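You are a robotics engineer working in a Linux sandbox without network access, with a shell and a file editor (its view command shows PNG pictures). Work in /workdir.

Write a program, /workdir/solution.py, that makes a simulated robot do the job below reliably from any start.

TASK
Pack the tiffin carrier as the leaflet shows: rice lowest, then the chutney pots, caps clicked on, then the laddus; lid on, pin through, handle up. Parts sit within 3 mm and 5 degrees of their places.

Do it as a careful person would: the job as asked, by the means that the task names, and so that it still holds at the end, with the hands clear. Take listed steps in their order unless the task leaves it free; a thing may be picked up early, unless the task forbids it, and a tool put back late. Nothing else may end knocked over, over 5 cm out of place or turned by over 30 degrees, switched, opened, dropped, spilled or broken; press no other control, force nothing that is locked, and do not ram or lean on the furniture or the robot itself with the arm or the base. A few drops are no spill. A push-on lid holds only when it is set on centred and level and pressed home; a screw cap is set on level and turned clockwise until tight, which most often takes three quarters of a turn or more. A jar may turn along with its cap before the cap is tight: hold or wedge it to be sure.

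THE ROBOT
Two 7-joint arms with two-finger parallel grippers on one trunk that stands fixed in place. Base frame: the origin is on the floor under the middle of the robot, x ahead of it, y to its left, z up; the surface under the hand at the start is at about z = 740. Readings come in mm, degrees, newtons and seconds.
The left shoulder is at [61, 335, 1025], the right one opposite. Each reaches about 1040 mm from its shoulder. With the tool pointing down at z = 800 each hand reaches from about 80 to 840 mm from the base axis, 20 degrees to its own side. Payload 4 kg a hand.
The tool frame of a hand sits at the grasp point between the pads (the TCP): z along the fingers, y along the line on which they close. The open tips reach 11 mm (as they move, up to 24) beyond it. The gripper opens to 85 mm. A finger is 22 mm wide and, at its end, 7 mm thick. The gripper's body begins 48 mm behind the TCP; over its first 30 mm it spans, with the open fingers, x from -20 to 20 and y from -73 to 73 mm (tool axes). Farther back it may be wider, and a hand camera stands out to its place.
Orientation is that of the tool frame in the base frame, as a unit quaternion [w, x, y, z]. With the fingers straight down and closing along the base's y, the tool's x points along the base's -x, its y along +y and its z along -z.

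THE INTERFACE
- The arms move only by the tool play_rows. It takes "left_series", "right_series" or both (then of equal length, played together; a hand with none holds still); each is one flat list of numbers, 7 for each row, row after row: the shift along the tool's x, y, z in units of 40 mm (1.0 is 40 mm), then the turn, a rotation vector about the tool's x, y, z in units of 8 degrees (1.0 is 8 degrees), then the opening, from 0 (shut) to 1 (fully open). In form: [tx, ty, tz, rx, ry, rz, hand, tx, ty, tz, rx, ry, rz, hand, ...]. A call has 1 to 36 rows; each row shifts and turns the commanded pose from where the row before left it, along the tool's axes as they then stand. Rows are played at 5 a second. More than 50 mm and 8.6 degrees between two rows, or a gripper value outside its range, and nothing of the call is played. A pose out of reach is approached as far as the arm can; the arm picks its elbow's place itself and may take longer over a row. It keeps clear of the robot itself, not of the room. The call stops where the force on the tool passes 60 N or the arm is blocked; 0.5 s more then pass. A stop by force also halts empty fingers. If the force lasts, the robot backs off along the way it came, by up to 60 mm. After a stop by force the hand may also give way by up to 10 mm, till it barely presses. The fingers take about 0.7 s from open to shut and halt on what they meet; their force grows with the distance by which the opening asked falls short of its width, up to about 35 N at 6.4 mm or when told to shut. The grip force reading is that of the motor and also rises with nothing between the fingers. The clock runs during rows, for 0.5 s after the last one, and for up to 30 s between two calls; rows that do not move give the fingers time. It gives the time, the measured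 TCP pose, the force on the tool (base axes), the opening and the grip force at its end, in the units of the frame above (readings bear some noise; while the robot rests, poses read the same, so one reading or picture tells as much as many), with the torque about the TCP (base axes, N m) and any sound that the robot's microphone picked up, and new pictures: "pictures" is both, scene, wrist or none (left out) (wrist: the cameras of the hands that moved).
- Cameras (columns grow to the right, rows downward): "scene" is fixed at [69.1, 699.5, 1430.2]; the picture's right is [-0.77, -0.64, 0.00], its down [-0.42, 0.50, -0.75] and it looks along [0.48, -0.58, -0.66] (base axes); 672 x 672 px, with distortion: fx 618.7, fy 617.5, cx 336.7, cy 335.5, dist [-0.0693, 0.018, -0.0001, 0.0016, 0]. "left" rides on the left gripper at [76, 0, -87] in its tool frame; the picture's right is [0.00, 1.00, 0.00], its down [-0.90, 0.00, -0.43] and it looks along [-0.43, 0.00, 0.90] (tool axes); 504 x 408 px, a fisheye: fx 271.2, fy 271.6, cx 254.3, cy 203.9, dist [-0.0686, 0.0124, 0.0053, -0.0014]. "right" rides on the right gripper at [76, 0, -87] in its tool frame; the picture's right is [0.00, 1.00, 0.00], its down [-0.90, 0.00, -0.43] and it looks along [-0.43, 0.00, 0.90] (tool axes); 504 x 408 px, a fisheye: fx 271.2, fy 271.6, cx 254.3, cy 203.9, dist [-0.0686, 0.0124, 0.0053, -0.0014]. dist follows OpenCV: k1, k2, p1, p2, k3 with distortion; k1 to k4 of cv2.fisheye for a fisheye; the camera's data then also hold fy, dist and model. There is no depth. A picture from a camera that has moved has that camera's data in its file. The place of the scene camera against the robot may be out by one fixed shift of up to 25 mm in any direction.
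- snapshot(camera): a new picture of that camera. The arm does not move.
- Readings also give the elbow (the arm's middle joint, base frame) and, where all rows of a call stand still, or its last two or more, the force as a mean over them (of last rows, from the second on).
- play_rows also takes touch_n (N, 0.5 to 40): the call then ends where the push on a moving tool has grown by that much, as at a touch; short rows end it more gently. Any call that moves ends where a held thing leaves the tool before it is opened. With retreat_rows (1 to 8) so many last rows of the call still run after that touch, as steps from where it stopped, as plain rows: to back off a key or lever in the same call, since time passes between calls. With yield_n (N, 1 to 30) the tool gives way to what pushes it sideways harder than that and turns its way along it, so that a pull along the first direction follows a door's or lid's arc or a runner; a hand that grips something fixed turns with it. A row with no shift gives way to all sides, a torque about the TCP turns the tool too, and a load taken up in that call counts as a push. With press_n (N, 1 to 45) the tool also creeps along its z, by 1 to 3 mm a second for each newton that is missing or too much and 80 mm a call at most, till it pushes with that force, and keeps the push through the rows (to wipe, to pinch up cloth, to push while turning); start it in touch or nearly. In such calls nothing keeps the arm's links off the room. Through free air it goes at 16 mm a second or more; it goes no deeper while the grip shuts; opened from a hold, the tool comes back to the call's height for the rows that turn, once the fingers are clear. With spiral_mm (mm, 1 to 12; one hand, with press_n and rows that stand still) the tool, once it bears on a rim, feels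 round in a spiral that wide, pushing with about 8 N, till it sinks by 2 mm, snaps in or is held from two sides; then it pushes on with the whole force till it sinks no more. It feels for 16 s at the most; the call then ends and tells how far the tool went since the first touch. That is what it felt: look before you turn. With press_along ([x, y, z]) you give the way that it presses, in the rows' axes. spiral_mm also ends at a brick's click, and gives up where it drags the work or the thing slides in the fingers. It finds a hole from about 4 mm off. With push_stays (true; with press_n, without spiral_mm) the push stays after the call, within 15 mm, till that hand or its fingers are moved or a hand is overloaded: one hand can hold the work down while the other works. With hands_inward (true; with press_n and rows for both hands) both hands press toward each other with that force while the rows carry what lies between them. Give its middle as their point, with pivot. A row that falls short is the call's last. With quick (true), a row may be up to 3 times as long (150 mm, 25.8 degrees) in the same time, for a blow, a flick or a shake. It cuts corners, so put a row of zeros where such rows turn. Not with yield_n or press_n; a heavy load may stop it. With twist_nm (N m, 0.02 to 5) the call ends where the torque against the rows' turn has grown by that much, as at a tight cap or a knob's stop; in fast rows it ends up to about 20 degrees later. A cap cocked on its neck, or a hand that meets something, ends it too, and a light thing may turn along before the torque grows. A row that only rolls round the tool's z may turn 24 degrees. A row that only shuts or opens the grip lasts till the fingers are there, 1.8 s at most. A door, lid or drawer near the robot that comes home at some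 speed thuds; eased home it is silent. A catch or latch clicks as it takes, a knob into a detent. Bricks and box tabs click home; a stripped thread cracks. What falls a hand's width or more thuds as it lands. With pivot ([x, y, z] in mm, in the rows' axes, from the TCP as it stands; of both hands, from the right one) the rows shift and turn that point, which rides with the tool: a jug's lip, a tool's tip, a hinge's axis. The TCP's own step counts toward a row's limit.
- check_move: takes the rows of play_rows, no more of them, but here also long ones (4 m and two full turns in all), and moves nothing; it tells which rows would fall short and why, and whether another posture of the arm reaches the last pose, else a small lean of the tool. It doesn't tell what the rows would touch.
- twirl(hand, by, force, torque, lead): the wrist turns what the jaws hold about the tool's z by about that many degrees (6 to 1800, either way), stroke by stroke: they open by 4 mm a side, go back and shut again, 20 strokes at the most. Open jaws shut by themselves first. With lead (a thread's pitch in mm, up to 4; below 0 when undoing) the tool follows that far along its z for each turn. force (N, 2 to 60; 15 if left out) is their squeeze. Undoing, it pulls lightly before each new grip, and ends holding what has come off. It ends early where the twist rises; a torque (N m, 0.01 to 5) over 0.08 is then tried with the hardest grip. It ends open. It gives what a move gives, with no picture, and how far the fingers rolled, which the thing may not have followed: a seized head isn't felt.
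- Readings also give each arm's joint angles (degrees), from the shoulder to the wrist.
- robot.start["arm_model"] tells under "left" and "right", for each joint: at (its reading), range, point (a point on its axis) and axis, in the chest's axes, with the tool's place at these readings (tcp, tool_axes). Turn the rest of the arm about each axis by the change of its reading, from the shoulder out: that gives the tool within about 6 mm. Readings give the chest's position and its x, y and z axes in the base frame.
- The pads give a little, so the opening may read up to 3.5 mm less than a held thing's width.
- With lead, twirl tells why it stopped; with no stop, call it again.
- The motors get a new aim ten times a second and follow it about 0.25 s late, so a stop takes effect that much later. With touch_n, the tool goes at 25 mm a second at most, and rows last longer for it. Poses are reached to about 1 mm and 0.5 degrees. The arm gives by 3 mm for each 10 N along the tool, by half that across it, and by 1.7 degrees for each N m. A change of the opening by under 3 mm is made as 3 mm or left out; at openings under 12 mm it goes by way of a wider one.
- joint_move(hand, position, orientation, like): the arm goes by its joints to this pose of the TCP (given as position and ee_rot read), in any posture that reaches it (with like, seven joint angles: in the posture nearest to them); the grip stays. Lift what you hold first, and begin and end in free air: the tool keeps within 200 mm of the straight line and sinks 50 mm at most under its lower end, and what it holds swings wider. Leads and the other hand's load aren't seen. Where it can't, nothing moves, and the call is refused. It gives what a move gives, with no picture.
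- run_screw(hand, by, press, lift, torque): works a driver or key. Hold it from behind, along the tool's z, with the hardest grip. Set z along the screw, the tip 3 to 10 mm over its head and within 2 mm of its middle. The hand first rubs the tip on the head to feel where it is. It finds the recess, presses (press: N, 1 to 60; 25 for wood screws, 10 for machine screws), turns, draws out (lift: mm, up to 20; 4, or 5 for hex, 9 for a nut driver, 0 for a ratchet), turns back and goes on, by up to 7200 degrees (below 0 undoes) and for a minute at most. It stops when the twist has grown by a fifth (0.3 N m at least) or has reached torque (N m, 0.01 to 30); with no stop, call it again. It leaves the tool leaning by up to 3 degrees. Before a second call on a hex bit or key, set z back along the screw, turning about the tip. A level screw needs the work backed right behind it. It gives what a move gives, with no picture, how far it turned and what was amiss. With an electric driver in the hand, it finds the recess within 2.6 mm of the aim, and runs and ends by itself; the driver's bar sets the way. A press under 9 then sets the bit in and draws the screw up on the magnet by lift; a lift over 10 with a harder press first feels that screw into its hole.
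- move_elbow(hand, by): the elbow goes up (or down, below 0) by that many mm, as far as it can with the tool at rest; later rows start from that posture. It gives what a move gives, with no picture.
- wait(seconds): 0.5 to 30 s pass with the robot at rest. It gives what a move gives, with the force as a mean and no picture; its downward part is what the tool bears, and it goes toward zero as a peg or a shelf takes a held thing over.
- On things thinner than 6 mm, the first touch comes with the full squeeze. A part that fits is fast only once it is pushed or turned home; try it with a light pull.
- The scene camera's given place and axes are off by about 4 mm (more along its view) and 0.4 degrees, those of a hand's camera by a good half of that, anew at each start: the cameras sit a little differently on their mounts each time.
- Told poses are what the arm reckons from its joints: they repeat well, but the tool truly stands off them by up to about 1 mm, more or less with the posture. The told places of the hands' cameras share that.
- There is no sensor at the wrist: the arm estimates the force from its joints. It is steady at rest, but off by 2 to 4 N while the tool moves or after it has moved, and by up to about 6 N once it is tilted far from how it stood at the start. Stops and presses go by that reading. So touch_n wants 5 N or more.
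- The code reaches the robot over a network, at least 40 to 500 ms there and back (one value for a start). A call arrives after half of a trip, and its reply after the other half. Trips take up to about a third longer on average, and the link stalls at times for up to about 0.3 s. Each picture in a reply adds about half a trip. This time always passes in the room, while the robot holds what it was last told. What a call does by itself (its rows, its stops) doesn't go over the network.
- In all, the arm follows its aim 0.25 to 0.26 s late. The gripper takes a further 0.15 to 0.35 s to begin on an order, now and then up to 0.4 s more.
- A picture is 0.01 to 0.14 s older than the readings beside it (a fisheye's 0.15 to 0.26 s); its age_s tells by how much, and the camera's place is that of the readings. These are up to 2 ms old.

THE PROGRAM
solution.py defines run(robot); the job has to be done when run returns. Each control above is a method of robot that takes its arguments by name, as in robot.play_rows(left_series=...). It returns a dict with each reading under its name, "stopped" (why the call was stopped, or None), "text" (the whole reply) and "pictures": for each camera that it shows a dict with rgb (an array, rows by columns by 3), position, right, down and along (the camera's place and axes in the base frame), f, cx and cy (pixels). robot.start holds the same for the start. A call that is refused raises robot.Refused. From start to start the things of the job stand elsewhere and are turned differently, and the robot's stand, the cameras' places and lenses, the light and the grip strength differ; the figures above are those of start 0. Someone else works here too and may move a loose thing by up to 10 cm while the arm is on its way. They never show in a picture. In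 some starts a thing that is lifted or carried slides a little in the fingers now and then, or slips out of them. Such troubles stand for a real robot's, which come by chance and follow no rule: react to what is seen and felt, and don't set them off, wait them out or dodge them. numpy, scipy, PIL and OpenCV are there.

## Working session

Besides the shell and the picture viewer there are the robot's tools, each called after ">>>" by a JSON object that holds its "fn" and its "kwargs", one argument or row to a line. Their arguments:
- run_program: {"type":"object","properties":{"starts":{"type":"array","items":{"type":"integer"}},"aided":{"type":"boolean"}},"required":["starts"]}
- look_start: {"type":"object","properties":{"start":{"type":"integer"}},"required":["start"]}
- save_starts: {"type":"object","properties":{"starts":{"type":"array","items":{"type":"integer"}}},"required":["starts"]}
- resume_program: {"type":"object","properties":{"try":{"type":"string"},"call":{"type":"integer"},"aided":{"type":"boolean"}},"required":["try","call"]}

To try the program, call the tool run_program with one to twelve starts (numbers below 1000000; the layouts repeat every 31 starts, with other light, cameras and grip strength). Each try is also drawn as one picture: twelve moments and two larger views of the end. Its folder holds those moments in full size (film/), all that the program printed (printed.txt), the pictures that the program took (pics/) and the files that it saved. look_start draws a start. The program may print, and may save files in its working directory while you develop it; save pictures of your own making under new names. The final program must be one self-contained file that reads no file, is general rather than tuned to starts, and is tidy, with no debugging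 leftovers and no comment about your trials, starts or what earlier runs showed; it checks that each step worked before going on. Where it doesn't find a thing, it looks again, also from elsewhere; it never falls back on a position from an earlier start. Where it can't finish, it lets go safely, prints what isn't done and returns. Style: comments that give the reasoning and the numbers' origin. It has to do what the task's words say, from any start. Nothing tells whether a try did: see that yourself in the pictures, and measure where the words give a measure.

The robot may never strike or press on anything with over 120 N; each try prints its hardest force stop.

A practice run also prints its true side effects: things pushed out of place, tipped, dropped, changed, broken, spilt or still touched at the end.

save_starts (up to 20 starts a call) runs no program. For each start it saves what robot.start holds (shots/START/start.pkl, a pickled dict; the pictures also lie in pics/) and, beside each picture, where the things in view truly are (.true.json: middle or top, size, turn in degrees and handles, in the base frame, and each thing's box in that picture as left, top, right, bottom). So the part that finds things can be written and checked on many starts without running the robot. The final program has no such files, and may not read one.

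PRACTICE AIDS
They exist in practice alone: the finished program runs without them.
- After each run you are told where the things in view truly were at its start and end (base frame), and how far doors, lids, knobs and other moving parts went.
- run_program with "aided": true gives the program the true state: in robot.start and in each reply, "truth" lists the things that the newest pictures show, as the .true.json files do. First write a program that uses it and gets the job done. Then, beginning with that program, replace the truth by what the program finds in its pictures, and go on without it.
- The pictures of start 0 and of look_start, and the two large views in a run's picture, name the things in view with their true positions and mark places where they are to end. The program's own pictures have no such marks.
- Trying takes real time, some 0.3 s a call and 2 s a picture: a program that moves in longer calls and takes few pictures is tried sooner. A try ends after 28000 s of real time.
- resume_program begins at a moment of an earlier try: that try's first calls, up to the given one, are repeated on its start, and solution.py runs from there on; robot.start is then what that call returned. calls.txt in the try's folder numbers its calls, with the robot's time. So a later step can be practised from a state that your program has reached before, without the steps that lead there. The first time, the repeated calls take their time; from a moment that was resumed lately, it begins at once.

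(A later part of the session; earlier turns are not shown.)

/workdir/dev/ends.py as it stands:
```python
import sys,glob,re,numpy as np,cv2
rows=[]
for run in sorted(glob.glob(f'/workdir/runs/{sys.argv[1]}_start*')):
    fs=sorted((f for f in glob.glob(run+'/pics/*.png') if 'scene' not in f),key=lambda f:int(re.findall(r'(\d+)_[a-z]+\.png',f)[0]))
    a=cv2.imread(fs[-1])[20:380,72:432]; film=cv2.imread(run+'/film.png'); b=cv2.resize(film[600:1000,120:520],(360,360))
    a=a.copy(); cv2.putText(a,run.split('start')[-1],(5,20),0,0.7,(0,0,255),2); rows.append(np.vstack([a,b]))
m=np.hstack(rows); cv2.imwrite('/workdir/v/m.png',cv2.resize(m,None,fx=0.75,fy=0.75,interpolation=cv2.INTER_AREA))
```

>>> {"fn": "run_program", "kwargs": {
  "starts": [30,61,92,123],
  "aided": true
}}

```text
start 30: the program ran to its end; ended at 592 s after 205 calls; force stops 0; side effects: none; picture: runs/044_start30/film.png
truly, at the start (base frame, mm): tiffin frame middle [568.0, 50.0, 843.0], turned -90.0 degrees; rice tier middle [474.0, 219.0, 767.0], turned -93.0 degrees; tiffin tier middle [710.0, 234.0, 767.0], turned -74.0 degrees; tiffin tier middle [675.0, 419.0, 767.0], turned -81.0 degrees; chutney pot middle [724.0, 101.0, 755.0], turned 77.0 degrees; chutney pot middle [458.0, -127.0, 755.0], turned 19.0 degrees; chutney pot middle [554.0, -161.0, 755.0], turned 129.0 degrees; laddu middle [435.0, -310.0, 759.0], turned 40.0 degrees; laddu middle [443.0, -388.0, 759.0], turned -52.0 degrees; laddu middle [672.0, -251.0, 759.0], turned 60.0 degrees; laddu middle [573.0, -355.0, 759.0], turned -87.0 degrees; tiffin lid middle [449.0, 407.0, 755.0], turned -141.0 degrees; locking pin middle [881.0, -195.0, 746.0], turned 96.0 degrees; blue pot cap middle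 [443.0, 62.0, 745.0], turned -142.0 degrees; blue pot cap middle [531.0, -262.0, 745.0], turned -144.0 degrees; blue pot cap middle [672.0, -397.0, 745.0], turned 127.0 degrees
truly, at the end (base frame, mm): tiffin frame middle [568.0, 50.0, 843.0], turned -90.0 degrees; rice tier middle [474.0, 219.0, 767.0], turned -93.0 degrees; tiffin tier middle [710.0, 234.0, 767.0], turned -74.0 degrees; tiffin tier middle [675.0, 419.0, 767.0], turned -81.0 degrees; chutney pot middle [458.0, -127.0, 755.0], turned 19.0 degrees; chutney pot middle [554.0, -161.0, 755.0], turned 129.0 degrees; laddu middle [435.0, -310.0, 759.0], turned 40.0 degrees; laddu middle [443.0, -388.0, 759.0], turned -52.0 degrees; laddu middle [672.0, -251.0, 759.0], turned 60.0 degrees; laddu middle [573.0, -355.0, 759.0], turned -87.0 degrees; tiffin lid middle [449.0, 407.0, 755.0], turned -141.0 degrees; locking pin middle [626.0, -480.0, 746.0], turned 151.0 degrees; blue pot cap middle [443.0, 62.0, 745.0], turned -142.0 degrees; blue pot cap middle [531.0, -262.0, 745.0], turned -144.0 degrees; blue pot cap middle [672.0, -397.0, 745.0], turned 127.0 degrees
planned [ 546.  -436.   748.3]
ok 36 0 35 e[-0.8  0.3 -0.2]/-1.0d
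ok 36 -40 30 e[ 1.2 -3.7 -0.2]/-1.0d
ok 75 -28 25 e[ 0.2 -0.7 -0.2]/-1.0d
ok 120 0 15 e[-0.8  0.3 -0.2]/1.0d
ok 36 -28 35 e[-0.8 -1.7 -0.2]/-1.0d

start 61: the program ran to its end; ended at 536 s after 203 calls; force stops 0; side effects: none; picture: runs/044_start61/film.png
truly, at the start (base frame, mm): tiffin frame middle [568.0, 50.0, 843.0], turned -90.0 degrees; rice tier middle [474.0, 219.0, 767.0], turned -93.0 degrees; tiffin tier middle [710.0, 234.0, 767.0], turned -74.0 degrees; tiffin tier middle [675.0, 419.0, 767.0], turned -81.0 degrees; chutney pot middle [724.0, 101.0, 755.0], turned 77.0 degrees; chutney pot middle [458.0, -127.0, 755.0], turned 19.0 degrees; chutney pot middle [554.0, -161.0, 755.0], turned 129.0 degrees; laddu middle [435.0, -310.0, 759.0], turned 40.0 degrees; laddu middle [443.0, -388.0, 759.0], turned -52.0 degrees; laddu middle [672.0, -251.0, 759.0], turned 60.0 degrees; laddu middle [573.0, -355.0, 759.0], turned -87.0 degrees; tiffin lid middle [449.0, 407.0, 755.0], turned -141.0 degrees; locking pin middle [881.0, -195.0, 746.0], turned 96.0 degrees; blue pot cap middle [443.0, 62.0, 745.0], turned -142.0 degrees; blue pot cap middle [531.0, -262.0, 745.0], turned -144.0 degrees; blue pot cap middle [672.0, -397.0, 745.0], turned 127.0 degrees
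truly, at the end (base frame, mm): tiffin frame middle [568.0, 50.0, 843.0], turned -90.0 degrees; rice tier middle [474.0, 219.0, 767.0], turned -93.0 degrees; tiffin tier middle [710.0, 234.0, 767.0], turned -74.0 degrees; tiffin tier middle [675.0, 419.0, 767.0], turned -81.0 degrees; chutney pot middle [724.0, 101.0, 755.0], turned 77.0 degrees; chutney pot middle [458.0, -127.0, 755.0], turned 19.0 degrees; chutney pot middle [554.0, -161.0, 755.0], turned 129.0 degrees; laddu middle [435.0, -310.0, 759.0], turned 40.0 degrees; laddu middle [443.0, -388.0, 759.0], turned -52.0 degrees; laddu middle [672.0, -251.0, 759.0], turned 60.0 degrees; laddu middle [573.0, -355.0, 759.0], turned -87.0 degrees; tiffin lid middle [449.0, 407.0, 755.0], turned -141.0 degrees; locking pin middle [627.0, -479.0, 746.0], turned 152.0 degrees; blue pot cap middle [531.0, -262.0, 745.0], turned -144.0 degrees; blue pot cap middle [672.0, -397.0, 745.0], turned 127.0 degrees
planned [ 546.  -436.   748.3]
ok 36 0 35 e[ 0.2 -0.7 -0.2]/-1.0d
ok 36 -40 30 e[-1.8 -1.7 -0.2]/-0.0d
ok 75 -28 25 e[ 0.2 -2.7 -0.2]/-1.0d
ok 120 0 15 e[-1.8  0.3 -0.2]/1.0d
ok 36 -28 35 e[-1.8 -2.7 -0.2]/-2.0d

start 92: the program ran to its end; ended at 580 s after 205 calls; force stops 0; side effects: none; picture: runs/044_start92/film.png
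truly, at the start (base frame, mm): tiffin frame middle [568.0, 50.0, 843.0], turned -90.0 degrees; rice tier middle [474.0, 219.0, 767.0], turned -93.0 degrees; tiffin tier middle [710.0, 234.0, 767.0], turned -74.0 degrees; tiffin tier middle [675.0, 419.0, 767.0], turned -81.0 degrees; chutney pot middle [724.0, 101.0, 755.0], turned 77.0 degrees; chutney pot middle [458.0, -127.0, 755.0], turned 19.0 degrees; chutney pot middle [554.0, -161.0, 755.0], turned 129.0 degrees; laddu middle [435.0, -310.0, 759.0], turned 40.0 degrees; laddu middle [443.0, -388.0, 759.0], turned -52.0 degrees; laddu middle [672.0, -251.0, 759.0], turned 60.0 degrees; laddu middle [573.0, -355.0, 759.0], turned -87.0 degrees; tiffin lid middle [449.0, 407.0, 755.0], turned -141.0 degrees; locking pin middle [881.0, -195.0, 746.0], turned 96.0 degrees; blue pot cap middle [443.0, 62.0, 745.0], turned -142.0 degrees; blue pot cap middle [531.0, -262.0, 745.0], turned -144.0 degrees; blue pot cap middle [672.0, -397.0, 745.0], turned 127.0 degrees
truly, at the end (base frame, mm): tiffin frame middle [568.0, 50.0, 843.0], turned -90.0 degrees; rice tier middle [474.0, 219.0, 767.0], turned -93.0 degrees; tiffin tier middle [710.0, 234.0, 767.0], turned -74.0 degrees; tiffin tier middle [675.0, 419.0, 767.0], turned -81.0 degrees; chutney pot middle [724.0, 101.0, 755.0], turned 77.0 degrees; chutney pot middle [458.0, -127.0, 755.0], turned 19.0 degrees; chutney pot middle [554.0, -161.0, 755.0], turned 129.0 degrees; laddu middle [435.0, -310.0, 759.0], turned 40.0 degrees; laddu middle [443.0, -388.0, 759.0], turned -52.0 degrees; laddu middle [672.0, -251.0, 759.0], turned 60.0 degrees; laddu middle [573.0, -355.0, 759.0], turned -87.0 degrees; tiffin lid middle [449.0, 407.0, 755.0], turned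 -141.0 degrees; locking pin middle [626.0, -480.0, 746.0], turned 150.0 degrees; blue pot cap middle [443.0, 62.0, 745.0], turned -142.0 degrees; blue pot cap middle [531.0, -262.0, 745.0], turned -144.0 degrees; blue pot cap middle [672.0, -397.0, 745.0], turned 127.0 degrees
planned [ 546.  -436.   748.3]
ok 36 0 35 e[-0.8  0.3 -0.2]/-1.0d
ok 36 -40 30 e[-0.8 -5.7 -0.2]/-1.0d
ok 75 -28 25 e[ 0.2 -0.7 -0.2]/-0.0d
ok 120 0 15 e[-1.8  1.3 -0.2]/-0.0d
ok 36 -28 35 e[-0.8 -1.7 -0.2]/-0.0d

start 123: the program ran to its end; ended at 609 s after 203 calls; force stops 0; side effects: none; picture: runs/044_start123/film.png
truly, at the start (base frame, mm): tiffin frame middle [568.0, 50.0, 843.0], turned -90.0 degrees; rice tier middle [474.0, 219.0, 767.0], turned -93.0 degrees; tiffin tier middle [710.0, 234.0, 767.0], turned -74.0 degrees; tiffin tier middle [675.0, 419.0, 767.0], turned -81.0 degrees; chutney pot middle [724.0, 101.0, 755.0], turned 77.0 degrees; chutney pot middle [458.0, -127.0, 755.0], turned 19.0 degrees; chutney pot middle [554.0, -161.0, 755.0], turned 129.0 degrees; laddu middle [435.0, -310.0, 759.0], turned 40.0 degrees; laddu middle [443.0, -388.0, 759.0], turned -52.0 degrees; laddu middle [672.0, -251.0, 759.0], turned 60.0 degrees; laddu middle [573.0, -355.0, 759.0], turned -87.0 degrees; tiffin lid middle [449.0, 407.0, 755.0], turned -141.0 degrees; locking pin middle [881.0, -195.0, 746.0], turned 96.0 degrees; blue pot cap middle [443.0, 62.0, 745.0], turned -142.0 degrees; blue pot cap middle [531.0, -262.0, 745.0], turned -144.0 degrees; blue pot cap middle [672.0, -397.0, 745.0], turned 127.0 degrees
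truly, at the end (base frame, mm): tiffin frame middle [568.0, 50.0, 843.0], turned -90.0 degrees; rice tier middle [474.0, 219.0, 767.0], turned -93.0 degrees; tiffin tier middle [710.0, 234.0, 767.0], turned -74.0 degrees; tiffin tier middle [675.0, 419.0, 767.0], turned -81.0 degrees; chutney pot middle [724.0, 101.0, 755.0], turned 77.0 degrees; chutney pot middle [458.0, -127.0, 755.0], turned 19.0 degrees; chutney pot middle [554.0, -161.0, 755.0], turned 129.0 degrees; laddu middle [435.0, -310.0, 759.0], turned 40.0 degrees; laddu middle [443.0, -388.0, 759.0], turned -52.0 degrees; laddu middle [672.0, -251.0, 759.0], turned 60.0 degrees; laddu middle [573.0, -355.0, 759.0], turned -87.0 degrees; tiffin lid middle [449.0, 407.0, 755.0], turned -141.0 degrees; locking pin middle [627.0, -479.0, 746.0], turned 152.0 degrees; blue pot cap middle [443.0, 62.0, 745.0], turned -142.0 degrees; blue pot cap middle [531.0, -262.0, 745.0], turned -144.0 degrees; blue pot cap middle [672.0, -397.0, 745.0], turned 127.0 degrees
truly, parts that move: tiffin handle turns from -100 (shut) to 0 (open) degrees: -100 at the start, -100 to -100 on the way, -100 at the end
planned [ 546.  -436.   748.3]
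ok 36 0 35 e[ 0.2 -1.7 -0.2]/-1.0d
ok 36 -40 30 e[-1.8 -3.7 -0.2]/-1.0d
ok 75 -28 25 e[-1.8 -0.7 -0.2]/-1.0d
ok 120 0 15 e[ 0.2  0.3 -0.2]/1.0d
ok 36 -28 35 e[-1.8 -2.7 -0.2]/-2.0d
```

```bash
cd /workdir/dev; bash mk2.sh s1.py s2.py s3.py s4.py s5.py s6.py && python3 lint.py; wc -l /workdir/solution.py; grep -n -i "truth\|dbg\|open(" /workdir/solution.py | head; cp /workdir/solution.py /workdir/dev/final_p28.py
```

```text
undefined set()
unused {'_'}
self attrs set()
lines 2344 long []
2344 /workdir/solution.py
```

>>> {"fn": "run_program", "kwargs": {
  "starts": [712,747,779,812,844,876]
}}

```text
start 712: the program ran to its end; ended at 1731 s after 720 calls; force stops 1, the hardest at 60 N; side effects: none; picture: runs/045_start712/film.png
truly, at the start (base frame, mm): tiffin frame middle [568.0, 50.0, 843.0], turned -90.0 degrees; rice tier middle [474.0, 219.0, 767.0], turned -93.0 degrees; tiffin tier middle [710.0, 234.0, 767.0], turned -74.0 degrees; tiffin tier middle [675.0, 419.0, 767.0], turned -81.0 degrees; chutney pot middle [724.0, 101.0, 755.0], turned 77.0 degrees; chutney pot middle [458.0, -127.0, 755.0], turned 19.0 degrees; chutney pot middle [554.0, -161.0, 755.0], turned 129.0 degrees; laddu middle [435.0, -310.0, 759.0], turned 40.0 degrees; laddu middle [443.0, -388.0, 759.0], turned -52.0 degrees; laddu middle [672.0, -251.0, 759.0], turned 60.0 degrees; laddu middle [573.0, -355.0, 759.0], turned -87.0 degrees; tiffin lid middle [449.0, 407.0, 755.0], turned -141.0 degrees; locking pin middle [881.0, -195.0, 746.0], turned 96.0 degrees; blue pot cap middle [443.0, 62.0, 745.0], turned -142.0 degrees; blue pot cap middle [531.0, -262.0, 745.0], turned -144.0 degrees; blue pot cap middle [672.0, -397.0, 745.0], turned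 127.0 degrees
truly, at the end (base frame, mm): tiffin frame middle [596.0, 7.0, 843.0], turned -79.0 degrees; tiffin lid middle [597.0, 9.0, 908.0], turned -73.0 degrees; locking pin middle [596.0, 6.0, 927.0], turned -79.0 degrees
the rice tier has slid in the fingers
the left arm was stopped in row 6 (left hand): the force on the tool passed its limit at 60 N (the readings are from after the stop)

start 747: the program ran to its end; ended at 1648 s after 684 calls; force stops 0; side effects: none; picture: runs/045_start747/film.png
truly, at the start (base frame, mm): tiffin frame middle [649.0, -23.0, 843.0], turned 157.0 degrees; rice tier middle [509.0, 176.0, 767.0], turned -89.0 degrees; tiffin tier middle [672.0, 165.0, 767.0], turned -89.0 degrees; tiffin tier middle [688.0, 336.0, 767.0], turned -100.0 degrees; chutney pot middle [480.0, 40.0, 755.0], turned -127.0 degrees; chutney pot middle [478.0, -95.0, 755.0], turned -27.0 degrees; chutney pot middle [481.0, -177.0, 755.0], turned 93.0 degrees; laddu middle [718.0, -511.0, 759.0], turned 173.0 degrees; laddu middle [632.0, -164.0, 759.0], turned 66.0 degrees; laddu middle [803.0, -239.0, 759.0], turned 86.0 degrees; laddu middle [463.0, -424.0, 759.0], turned -38.0 degrees; tiffin lid middle [500.0, 419.0, 755.0], turned -106.0 degrees; locking pin middle [551.0, -411.0, 746.0], turned -107.0 degrees; blue pot cap middle [816.0, -313.0, 745.0], turned -123.0 degrees; blue pot cap middle [526.0, -294.0, 745.0], turned -148.0 degrees; blue pot cap middle [607.0, -393.0, 745.0], turned -113.0 degrees
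truly, at the end (base frame, mm): tiffin frame middle [610.0, -2.0, 843.0], turned -84.0 degrees; rice tier middle [610.0, -1.0, 770.0], turned -163.0 degrees; tiffin tier middle [612.0, -2.0, 870.0], turned 18.0 degrees; tiffin tier middle [611.0, -2.0, 820.0], turned 8.0 degrees; tiffin lid middle [611.0, -1.0, 908.0], turned -46.0 degrees; locking pin middle [611.0, -2.0, 927.0], turned -83.0 degrees
the rice tier has slid in the fingers

start 779: the program ran to its end; ended at 1623 s after 676 calls; force stops 0; side effects: none; picture: runs/045_start779/film.png
truly, at the start (base frame, mm): tiffin frame middle [470.0, 34.0, 843.0], turned -100.0 degrees; rice tier middle [477.0, 229.0, 767.0], turned -76.0 degrees; tiffin tier middle [673.0, 128.0, 767.0], turned 12.0 degrees; tiffin tier middle [698.0, 347.0, 767.0], turned -68.0 degrees; chutney pot middle [469.0, -220.0, 755.0], turned -3.0 degrees; chutney pot middle [709.0, -442.0, 755.0], turned -41.0 degrees; chutney pot middle [432.0, -295.0, 755.0], turned -49.0 degrees; laddu middle [445.0, -134.0, 759.0], turned 54.0 degrees; laddu middle [541.0, -92.0, 759.0], turned -83.0 degrees; laddu middle [529.0, -364.0, 759.0], turned 43.0 degrees; laddu middle [614.0, -518.0, 759.0], turned -5.0 degrees; tiffin lid middle [470.0, 464.0, 755.0], turned -51.0 degrees; locking pin middle [807.0, -122.0, 746.0], turned -153.0 degrees; blue pot cap middle [729.0, -110.0, 745.0], turned 44.0 degrees; blue pot cap middle [519.0, -477.0, 745.0], turned 29.0 degrees; blue pot cap middle [762.0, -270.0, 745.0], turned -118.0 degrees
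truly, at the end (base frame, mm): tiffin frame middle [464.0, 35.0, 843.0], turned -69.0 degrees; rice tier middle [465.0, 37.0, 770.0], turned -87.0 degrees; tiffin tier middle [465.0, 37.0, 820.0], turned 68.0 degrees; tiffin tier middle [463.0, 37.0, 870.0], turned -60.0 degrees; tiffin lid middle [464.0, 36.0, 908.0], turned 24.0 degrees; locking pin middle [464.0, 36.0, 927.0], turned -69.0 degrees

start 812: the program ran to its end; ended at 2135 s after 879 calls; force stops 0; side effects: none; picture: runs/045_start812/film.png
truly, at the start (base frame, mm): tiffin frame middle [677.0, 53.0, 843.0], turned -26.0 degrees; rice tier middle [473.0, 264.0, 767.0], turned -85.0 degrees; tiffin tier middle [658.0, 260.0, 767.0], turned -95.0 degrees; tiffin tier middle [666.0, 467.0, 767.0], turned 124.0 degrees; chutney pot middle [436.0, 130.0, 755.0], turned -18.0 degrees; chutney pot middle [419.0, -170.0, 755.0], turned -143.0 degrees; chutney pot middle [602.0, -201.0, 755.0], turned -107.0 degrees; laddu middle [825.0, -80.0, 759.0], turned 94.0 degrees; laddu middle [515.0, 111.0, 759.0], turned -149.0 degrees; laddu middle [443.0, -10.0, 759.0], turned 136.0 degrees; laddu middle [657.0, -307.0, 759.0], turned 162.0 degrees; tiffin lid middle [463.0, 512.0, 755.0], turned 95.0 degrees; locking pin middle [763.0, -231.0, 746.0], turned 75.0 degrees; blue pot cap middle [431.0, -326.0, 745.0], turned 159.0 degrees; blue pot cap middle [538.0, -305.0, 745.0], turned 124.0 degrees; blue pot cap middle [632.0, -407.0, 745.0], turned -102.0 degrees
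truly, at the end (base frame, mm): tiffin frame middle [609.0, 13.0, 843.0], turned -75.0 degrees; rice tier middle [609.0, 13.0, 771.0], turned -162.0 degrees; tiffin tier middle [611.0, 11.0, 870.0], turned 44.0 degrees; tiffin tier middle [611.0, 13.0, 820.0], turned -132.0 degrees; tiffin lid middle [611.0, 11.0, 908.0], turned 163.0 degrees; locking pin middle [610.0, 12.0, 927.0], turned -75.0 degrees
the left arm was stopped in row 11 (left hand): the held thing left the tool
the right arm was stopped in row 8 (right hand): the held thing left the tool
the frame is no longer where it was

start 844: the program ran to its end; ended at 1800 s after 738 calls; force stops 0; side effects: none; picture: runs/045_start844/film.png
truly, at the start (base frame, mm): tiffin frame middle [543.0, 18.0, 843.0], turned -89.0 degrees; rice tier middle [468.0, 183.0, 767.0], turned -88.0 degrees; tiffin tier middle [702.0, 150.0, 767.0], turned -88.0 degrees; tiffin tier middle [674.0, 396.0, 767.0], turned -117.0 degrees; chutney pot middle [469.0, -461.0, 755.0], turned 99.0 degrees; chutney pot middle [712.0, -65.0, 755.0], turned 111.0 degrees; chutney pot middle [536.0, -264.0, 755.0], turned -176.0 degrees; laddu middle [807.0, -84.0, 759.0], turned 152.0 degrees; laddu middle [394.0, -403.0, 759.0], turned 115.0 degrees; laddu middle [413.0, 21.0, 759.0], turned 99.0 degrees; laddu middle [799.0, -226.0, 759.0], turned 55.0 degrees; tiffin lid middle [482.0, 369.0, 755.0], turned -86.0 degrees; locking pin middle [573.0, -391.0, 746.0], turned 173.0 degrees; blue pot cap middle [521.0, -162.0, 745.0], turned -93.0 degrees; blue pot cap middle [445.0, -317.0, 745.0], turned 109.0 degrees; blue pot cap middle [590.0, -542.0, 745.0], turned 80.0 degrees
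truly, at the end (base frame, mm): tiffin frame middle [569.0, 5.0, 843.0], turned -78.0 degrees; rice tier middle [570.0, 4.0, 770.0], turned -155.0 degrees; tiffin tier middle [570.0, 4.0, 870.0], turned 2.0 degrees; tiffin tier middle [569.0, 4.0, 820.0], turned -3.0 degrees; tiffin lid middle [570.0, 5.0, 908.0], turned -15.0 degrees; locking pin middle [570.0, 5.0, 927.0], turned -78.0 degrees
the white pot is no longer where it was
the left arm was stopped in row 8 (left hand): the held thing left the tool
the right arm was stopped in row 12 (right hand): the held thing left the tool

start 876: the program ran to its end; ended at 1480 s after 593 calls; force stops 0; side effects: none; picture: runs/045_start876/film.png
truly, at the start (base frame, mm): tiffin frame middle [585.0, 89.0, 843.0], turned -87.0 degrees; rice tier middle [466.0, 272.0, 767.0], turned -99.0 degrees; tiffin tier middle [642.0, 276.0, 767.0], turned -83.0 degrees; tiffin tier middle [648.0, 473.0, 767.0], turned -87.0 degrees; chutney pot middle [838.0, 30.0, 755.0], turned -115.0 degrees; chutney pot middle [492.0, -232.0, 755.0], turned -6.0 degrees; chutney pot middle [756.0, -94.0, 755.0], turned -162.0 degrees; laddu middle [739.0, 68.0, 759.0], turned 102.0 degrees; laddu middle [599.0, -332.0, 759.0], turned 140.0 degrees; laddu middle [432.0, -42.0, 759.0], turned 80.0 degrees; laddu middle [470.0, -374.0, 759.0], turned 94.0 degrees; tiffin lid middle [468.0, 487.0, 755.0], turned -83.0 degrees; locking pin middle [447.0, -207.0, 746.0], turned 91.0 degrees; blue pot cap middle [553.0, -71.0, 745.0], turned 158.0 degrees; blue pot cap middle [446.0, 69.0, 745.0], turned -104.0 degrees; blue pot cap middle [685.0, -299.0, 745.0], turned -96.0 degrees
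truly, at the end (base frame, mm): tiffin frame middle [555.0, 79.0, 843.0], turned -67.0 degrees; tiffin lid middle [554.0, 80.0, 908.0], turned -6.0 degrees; locking pin middle [554.0, 79.0, 927.0], turned -67.0 degrees
```

```bash
cd /workdir/dev; python3 ends.py 045; ls /workdir/runs | tail -8; for d in /workdir/runs/045_*; do echo == $d; cat $d/printed.txt; done
```

```text
044_start61
044_start92
045_start712
045_start747
045_start779
045_start812
045_start844
045_start876
== /workdir/runs/045_start712
the rice tier has slid in the fingers
the left arm was stopped in row 6 (left hand): the force on the tool passed its limit at 60 N (the readings are from after the stop)
== /workdir/runs/045_start747
the rice tier has slid in the fingers
== /workdir/runs/045_start779
== /workdir/runs/045_start812
the left arm was stopped in row 11 (left hand): the held thing left the tool
the right arm was stopped in row 8 (right hand): the held thing left the tool
the frame is no longer where it was
== /workdir/runs/045_start844
the white pot is no longer where it was
the left arm was stopped in row 8 (left hand): the held thing left the tool
the right arm was stopped in row 12 (right hand): the held thing left the tool
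== /workdir/runs/045_start876
```

View /workdir/v/m.png

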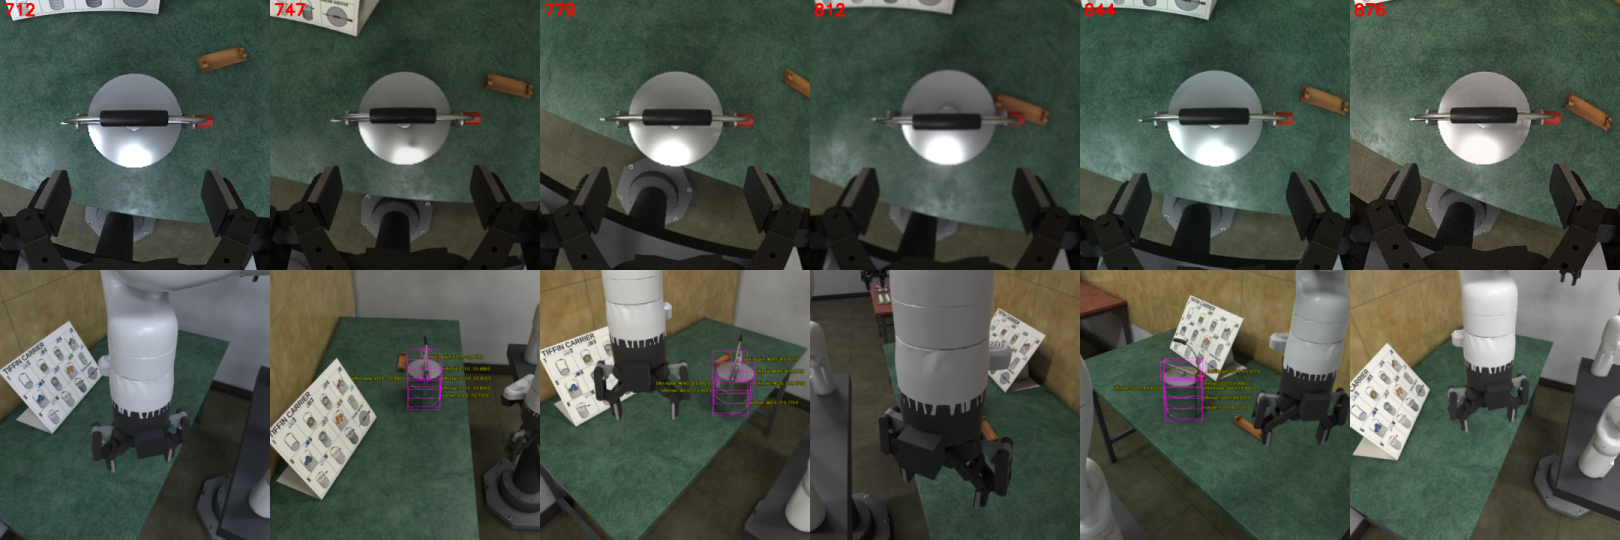

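```bash
cd /workdir/runs/045_start712; ls; head -c 1500 calls.txt; echo; grep -n -i "stop\|limit" calls.txt | head -20; ls pics | wc -l; cat /workdir/dev/pl.py; cat /workdir/dev/mp.py
```

```text
calls.txt
film
film.png
pics
printed.txt
solution.py
1 1.4 s play_rows
2 5.3 s joint_move
3 6.4 s play_rows
4 9.9 s joint_move
5 13.2 s play_rows
6 13.3 s snapshot
7 16.1 s play_rows
8 16.1 s snapshot
9 19.9 s play_rows
10 20.0 s snapshot
11 22.8 s play_rows
12 22.9 s snapshot
13 27.5 s play_rows
14 27.5 s snapshot
15 34.3 s play_rows
16 36.4 s move_elbow
17 36.5 s snapshot
18 38.6 s play_rows
19 40.8 s joint_move
20 44.2 s play_rows
21 44.3 s snapshot
22 47.1 s play_rows
23 47.1 s snapshot
24 50.9 s play_rows
25 50.9 s snapshot
26 53.7 s play_rows
27 53.8 s snapshot
28 58.4 s play_rows
29 58.4 s snapshot
30 65.2 s play_rows
31 67.2 s move_elbow
32 67.3 s snapshot
33 92.7 s play_rows
34 95.6 s play_rows
35 97.4 s move_elbow
36 97.4 s snapshot
37 105.0 s play_rows
38 105.1 s snapshot
39 112.7 s play_rows
40 112.7 s snapshot
41 118.9 s play_rows
42 121.5 s joint_move
43 129.3 s play_rows
44 131.4 s play_rows
45 132.9 s move_elbow
46 133.1 s snapshot
47 140.9 s play_rows
48 145.5 s play_rows
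49 147.3 s move_elbow
50 147.4 s snapshot
51 155.0 s play_rows
52 155.0 s snapshot
53 161.2 s play_rows
54 165.7 s joint_move
55 172.9 s play_rows
56 174.6 s move_elbow
57 174.6 s snapshot
58 176.5 s play_rows
59 176.6 s snapshot
60 180.2 s play_rows
61 180.2 s snapshot
62 182.1 s play_rows
63 182.1 s snapshot
64 184.1 s play_rows
65 185.9 s play_rows
66 185.9 s snapshot
67 188.9 s play_rows
68 189.0 s snapshot
69 194.0 s play_rows
70 195.3 s play_rows
71 197.0 s play_rows
72 198.9 s play_rows
73 205.3 s play_rows
74 206.5 s move_elbow
75 206.
380
import json,glob,re,sys,numpy as np
run=sys.argv[1]; a,b=(int(sys.argv[2]),int(sys.argv[3])) if len(sys.argv)>2 else (0,9999)
fs=sorted((f for f in glob.glob(f'/workdir/runs/{run}/pics/*.json') if 'scene' not in f),key=lambda f:int(re.findall(r'(\d+)_[a-z]+\.json',f)[0]))
rows=[(int(re.findall(r'(\d+)_[a-z]+\.json',f)[0]),f.split('_')[-1][0],np.round(json.load(open(f))['position']).astype(int)) for f in fs]
if len(sys.argv)>2: print(' | '.join(f'{n}{h} {p[0]},{p[1]},{p[2]}' for n,h,p in rows if a<=n<=b))
else:
    last=-99
    for i,(n,h,p) in enumerate(rows):
        if h=='l' and p[2]>1140 and p[1]>450 and n-last>25: print('survey at',n,'after',[r[0] for r in rows[max(i-6,0):i]]); last=n
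import sys,glob,numpy as np,cv2
run=sys.argv[1]; ims=[]
for n in sys.argv[2:]:
    f=[f for f in glob.glob(f'/workdir/runs/{run}/pics/{int(n):03d}_*.png') if 'scene' not in f][0]
    im=cv2.imread(f); cv2.putText(im,n,(5,20),0,0.7,(0,0,255),2); ims.append(im)
while len(ims)%3: ims.append(0*ims[0])
cv2.imwrite('/workdir/v/m.png',np.vstack([np.hstack(ims[i:i+3]) for i in range(0,len(ims),3)]))
```

View /workdir/runs/045_start712/film.png

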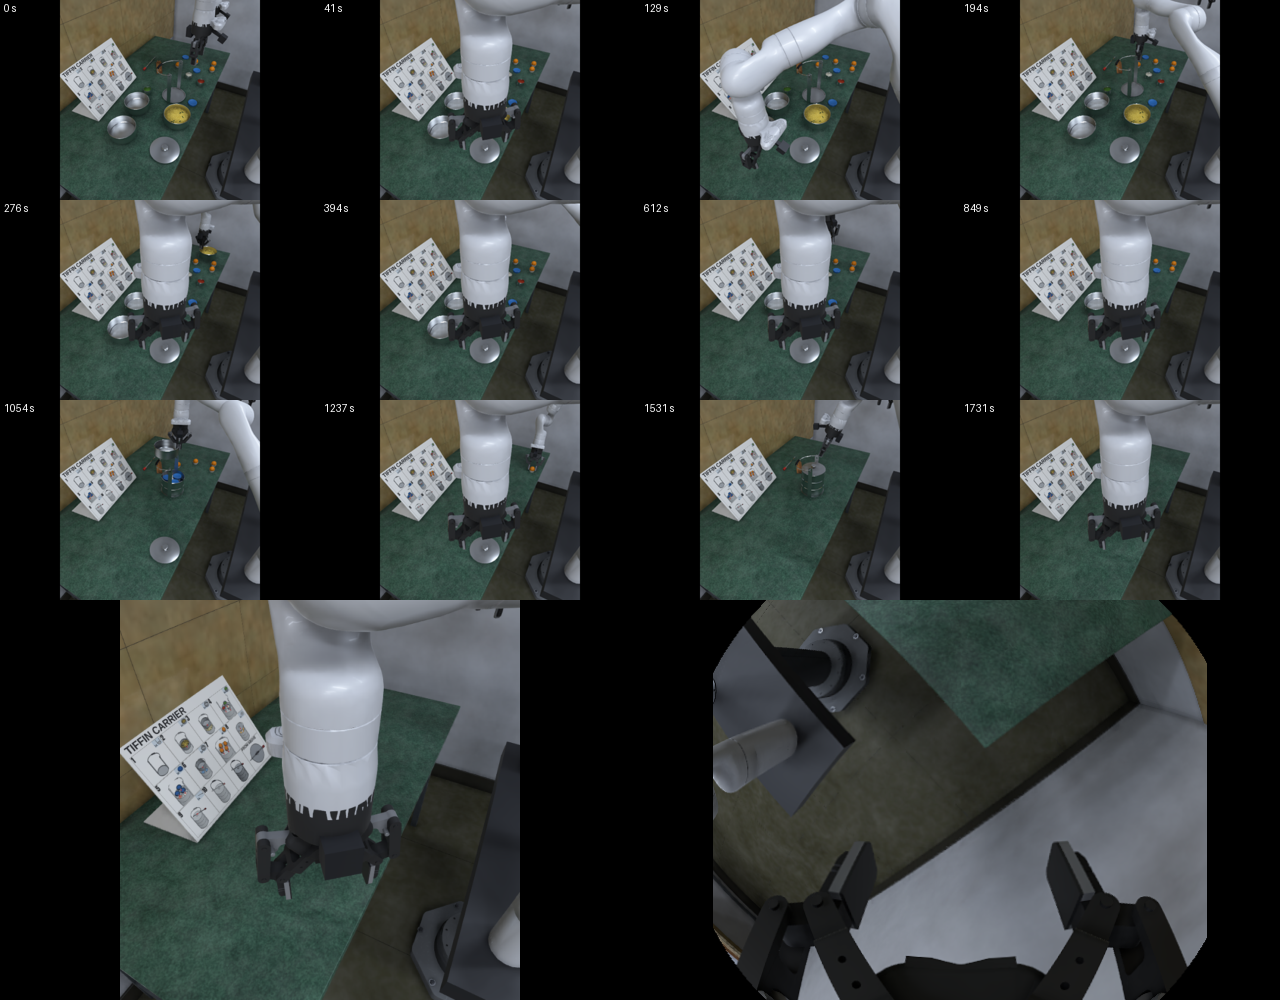

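```bash
cd /workdir/dev; python3 pl.py 045_start712; python3 pl.py 045_start712 0 400; ls /workdir/runs/045_start712/pics | head -5
```

```text
survey at 8 after [0, 0]
survey at 133 after [107, 109, 111, 115, 119, 123]
survey at 645 after [617, 623, 627, 633, 636, 643]
0l 358,155,1183 | 0r 414,-235,1139 | 8l 452,487,1148 | 10l 656,571,1147 | 13l 669,132,1148 | 15l 462,200,1148 | 18l 548,404,1127 | 22l 548,256,1127 | 27r 450,-488,1149 | 30r 654,-572,1147 | 32r 670,-132,1148 | 35r 460,-201,1148 | 37r 545,-404,1128 | 41r 546,-255,1127 | 46r 452,-525,938 | 49r 562,-564,937 | 52r 582,-451,938 | 60l 430,593,937 | 65l 518,518,937 | 68l 576,619,937 | 75l 475,-24,1099 | 77l 480,-23,1086 | 79l 478,-24,1026 | 81l 478,-24,1026 | 85l 516,-76,1099 | 87l 525,-82,1062 | 96l 600,5,1128 | 102r 412,137,1116 | 107r 413,137,946 | 109r 413,138,886 | 111r 413,138,886 | 115r 596,4,1116 | 119r 566,-592,1116 | 123r 565,-592,930 | 133l 438,557,1148 | 135l 626,669,1148 | 137l 713,228,1148 | 139l 496,262,1148 | 142l 548,482,1127 | 145l 572,335,1127 | 150r 435,-556,1149 | 152r 624,-671,1147 | 154r 709,-226,1147 | 156r 493,-262,1148 | 158r 546,-483,1128 | 162r 570,-336,1128 | 167r 566,-593,1115 | 172r 565,-593,946 | 174r 565,-592,886 | 176r 565,-592,886 | 181r 596,6,1115 | 185r 507,50,914 | 193r 599,7,1128 | 207r 598,5,1128 | 212l 737,500,1107 | 216l 736,500,940 | 218l 737,499,881 | 220l 736,499,881 | 225l 569,26,1109 | 228l 509,50,957 | 235l 599,5,1128 | 238l 696,198,1099 | 242l 734,185,915 | 244l 735,185,856 | 246l 735,185,856 | 251l 586,12,1098 | 254l 551,-2,940 | 262l 599,6,1127 | 268r 426,-92,1124 | 272r 425,-93,941 | 274r 427,-93,881 | 276r 427,-93,881 | 280r 592,2,1125 | 283r 545,68,964 | 290r 598,6,1128 | 295l 550,-207,1123 | 299l 551,-207,939 | 301l 549,-207,880 | 303l 549,-207,879 | 307l 598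,7,1124 | 311l 572,-72,963 | 318l 599,5,1128 | 320l 486,-12,1099 | 324l 487,-14,903 | 326l 487,-13,844 | 329l 486,-14,844 | 332l 587,12,1098 | 335l 551,-2,950 | 353l 598,5,1129 | 366l 598,4,1128 | 377l 597,5,1128 | 382r 675,-350,1124 | 386r 676,-352,929 | 388r 676,-351,869 | 390r 676,-351,869 | 393r 590,1,1126 | 396r 545,69,974
000_left.json
000_left.png
000_right.json
000_right.png
000_scene.json
```

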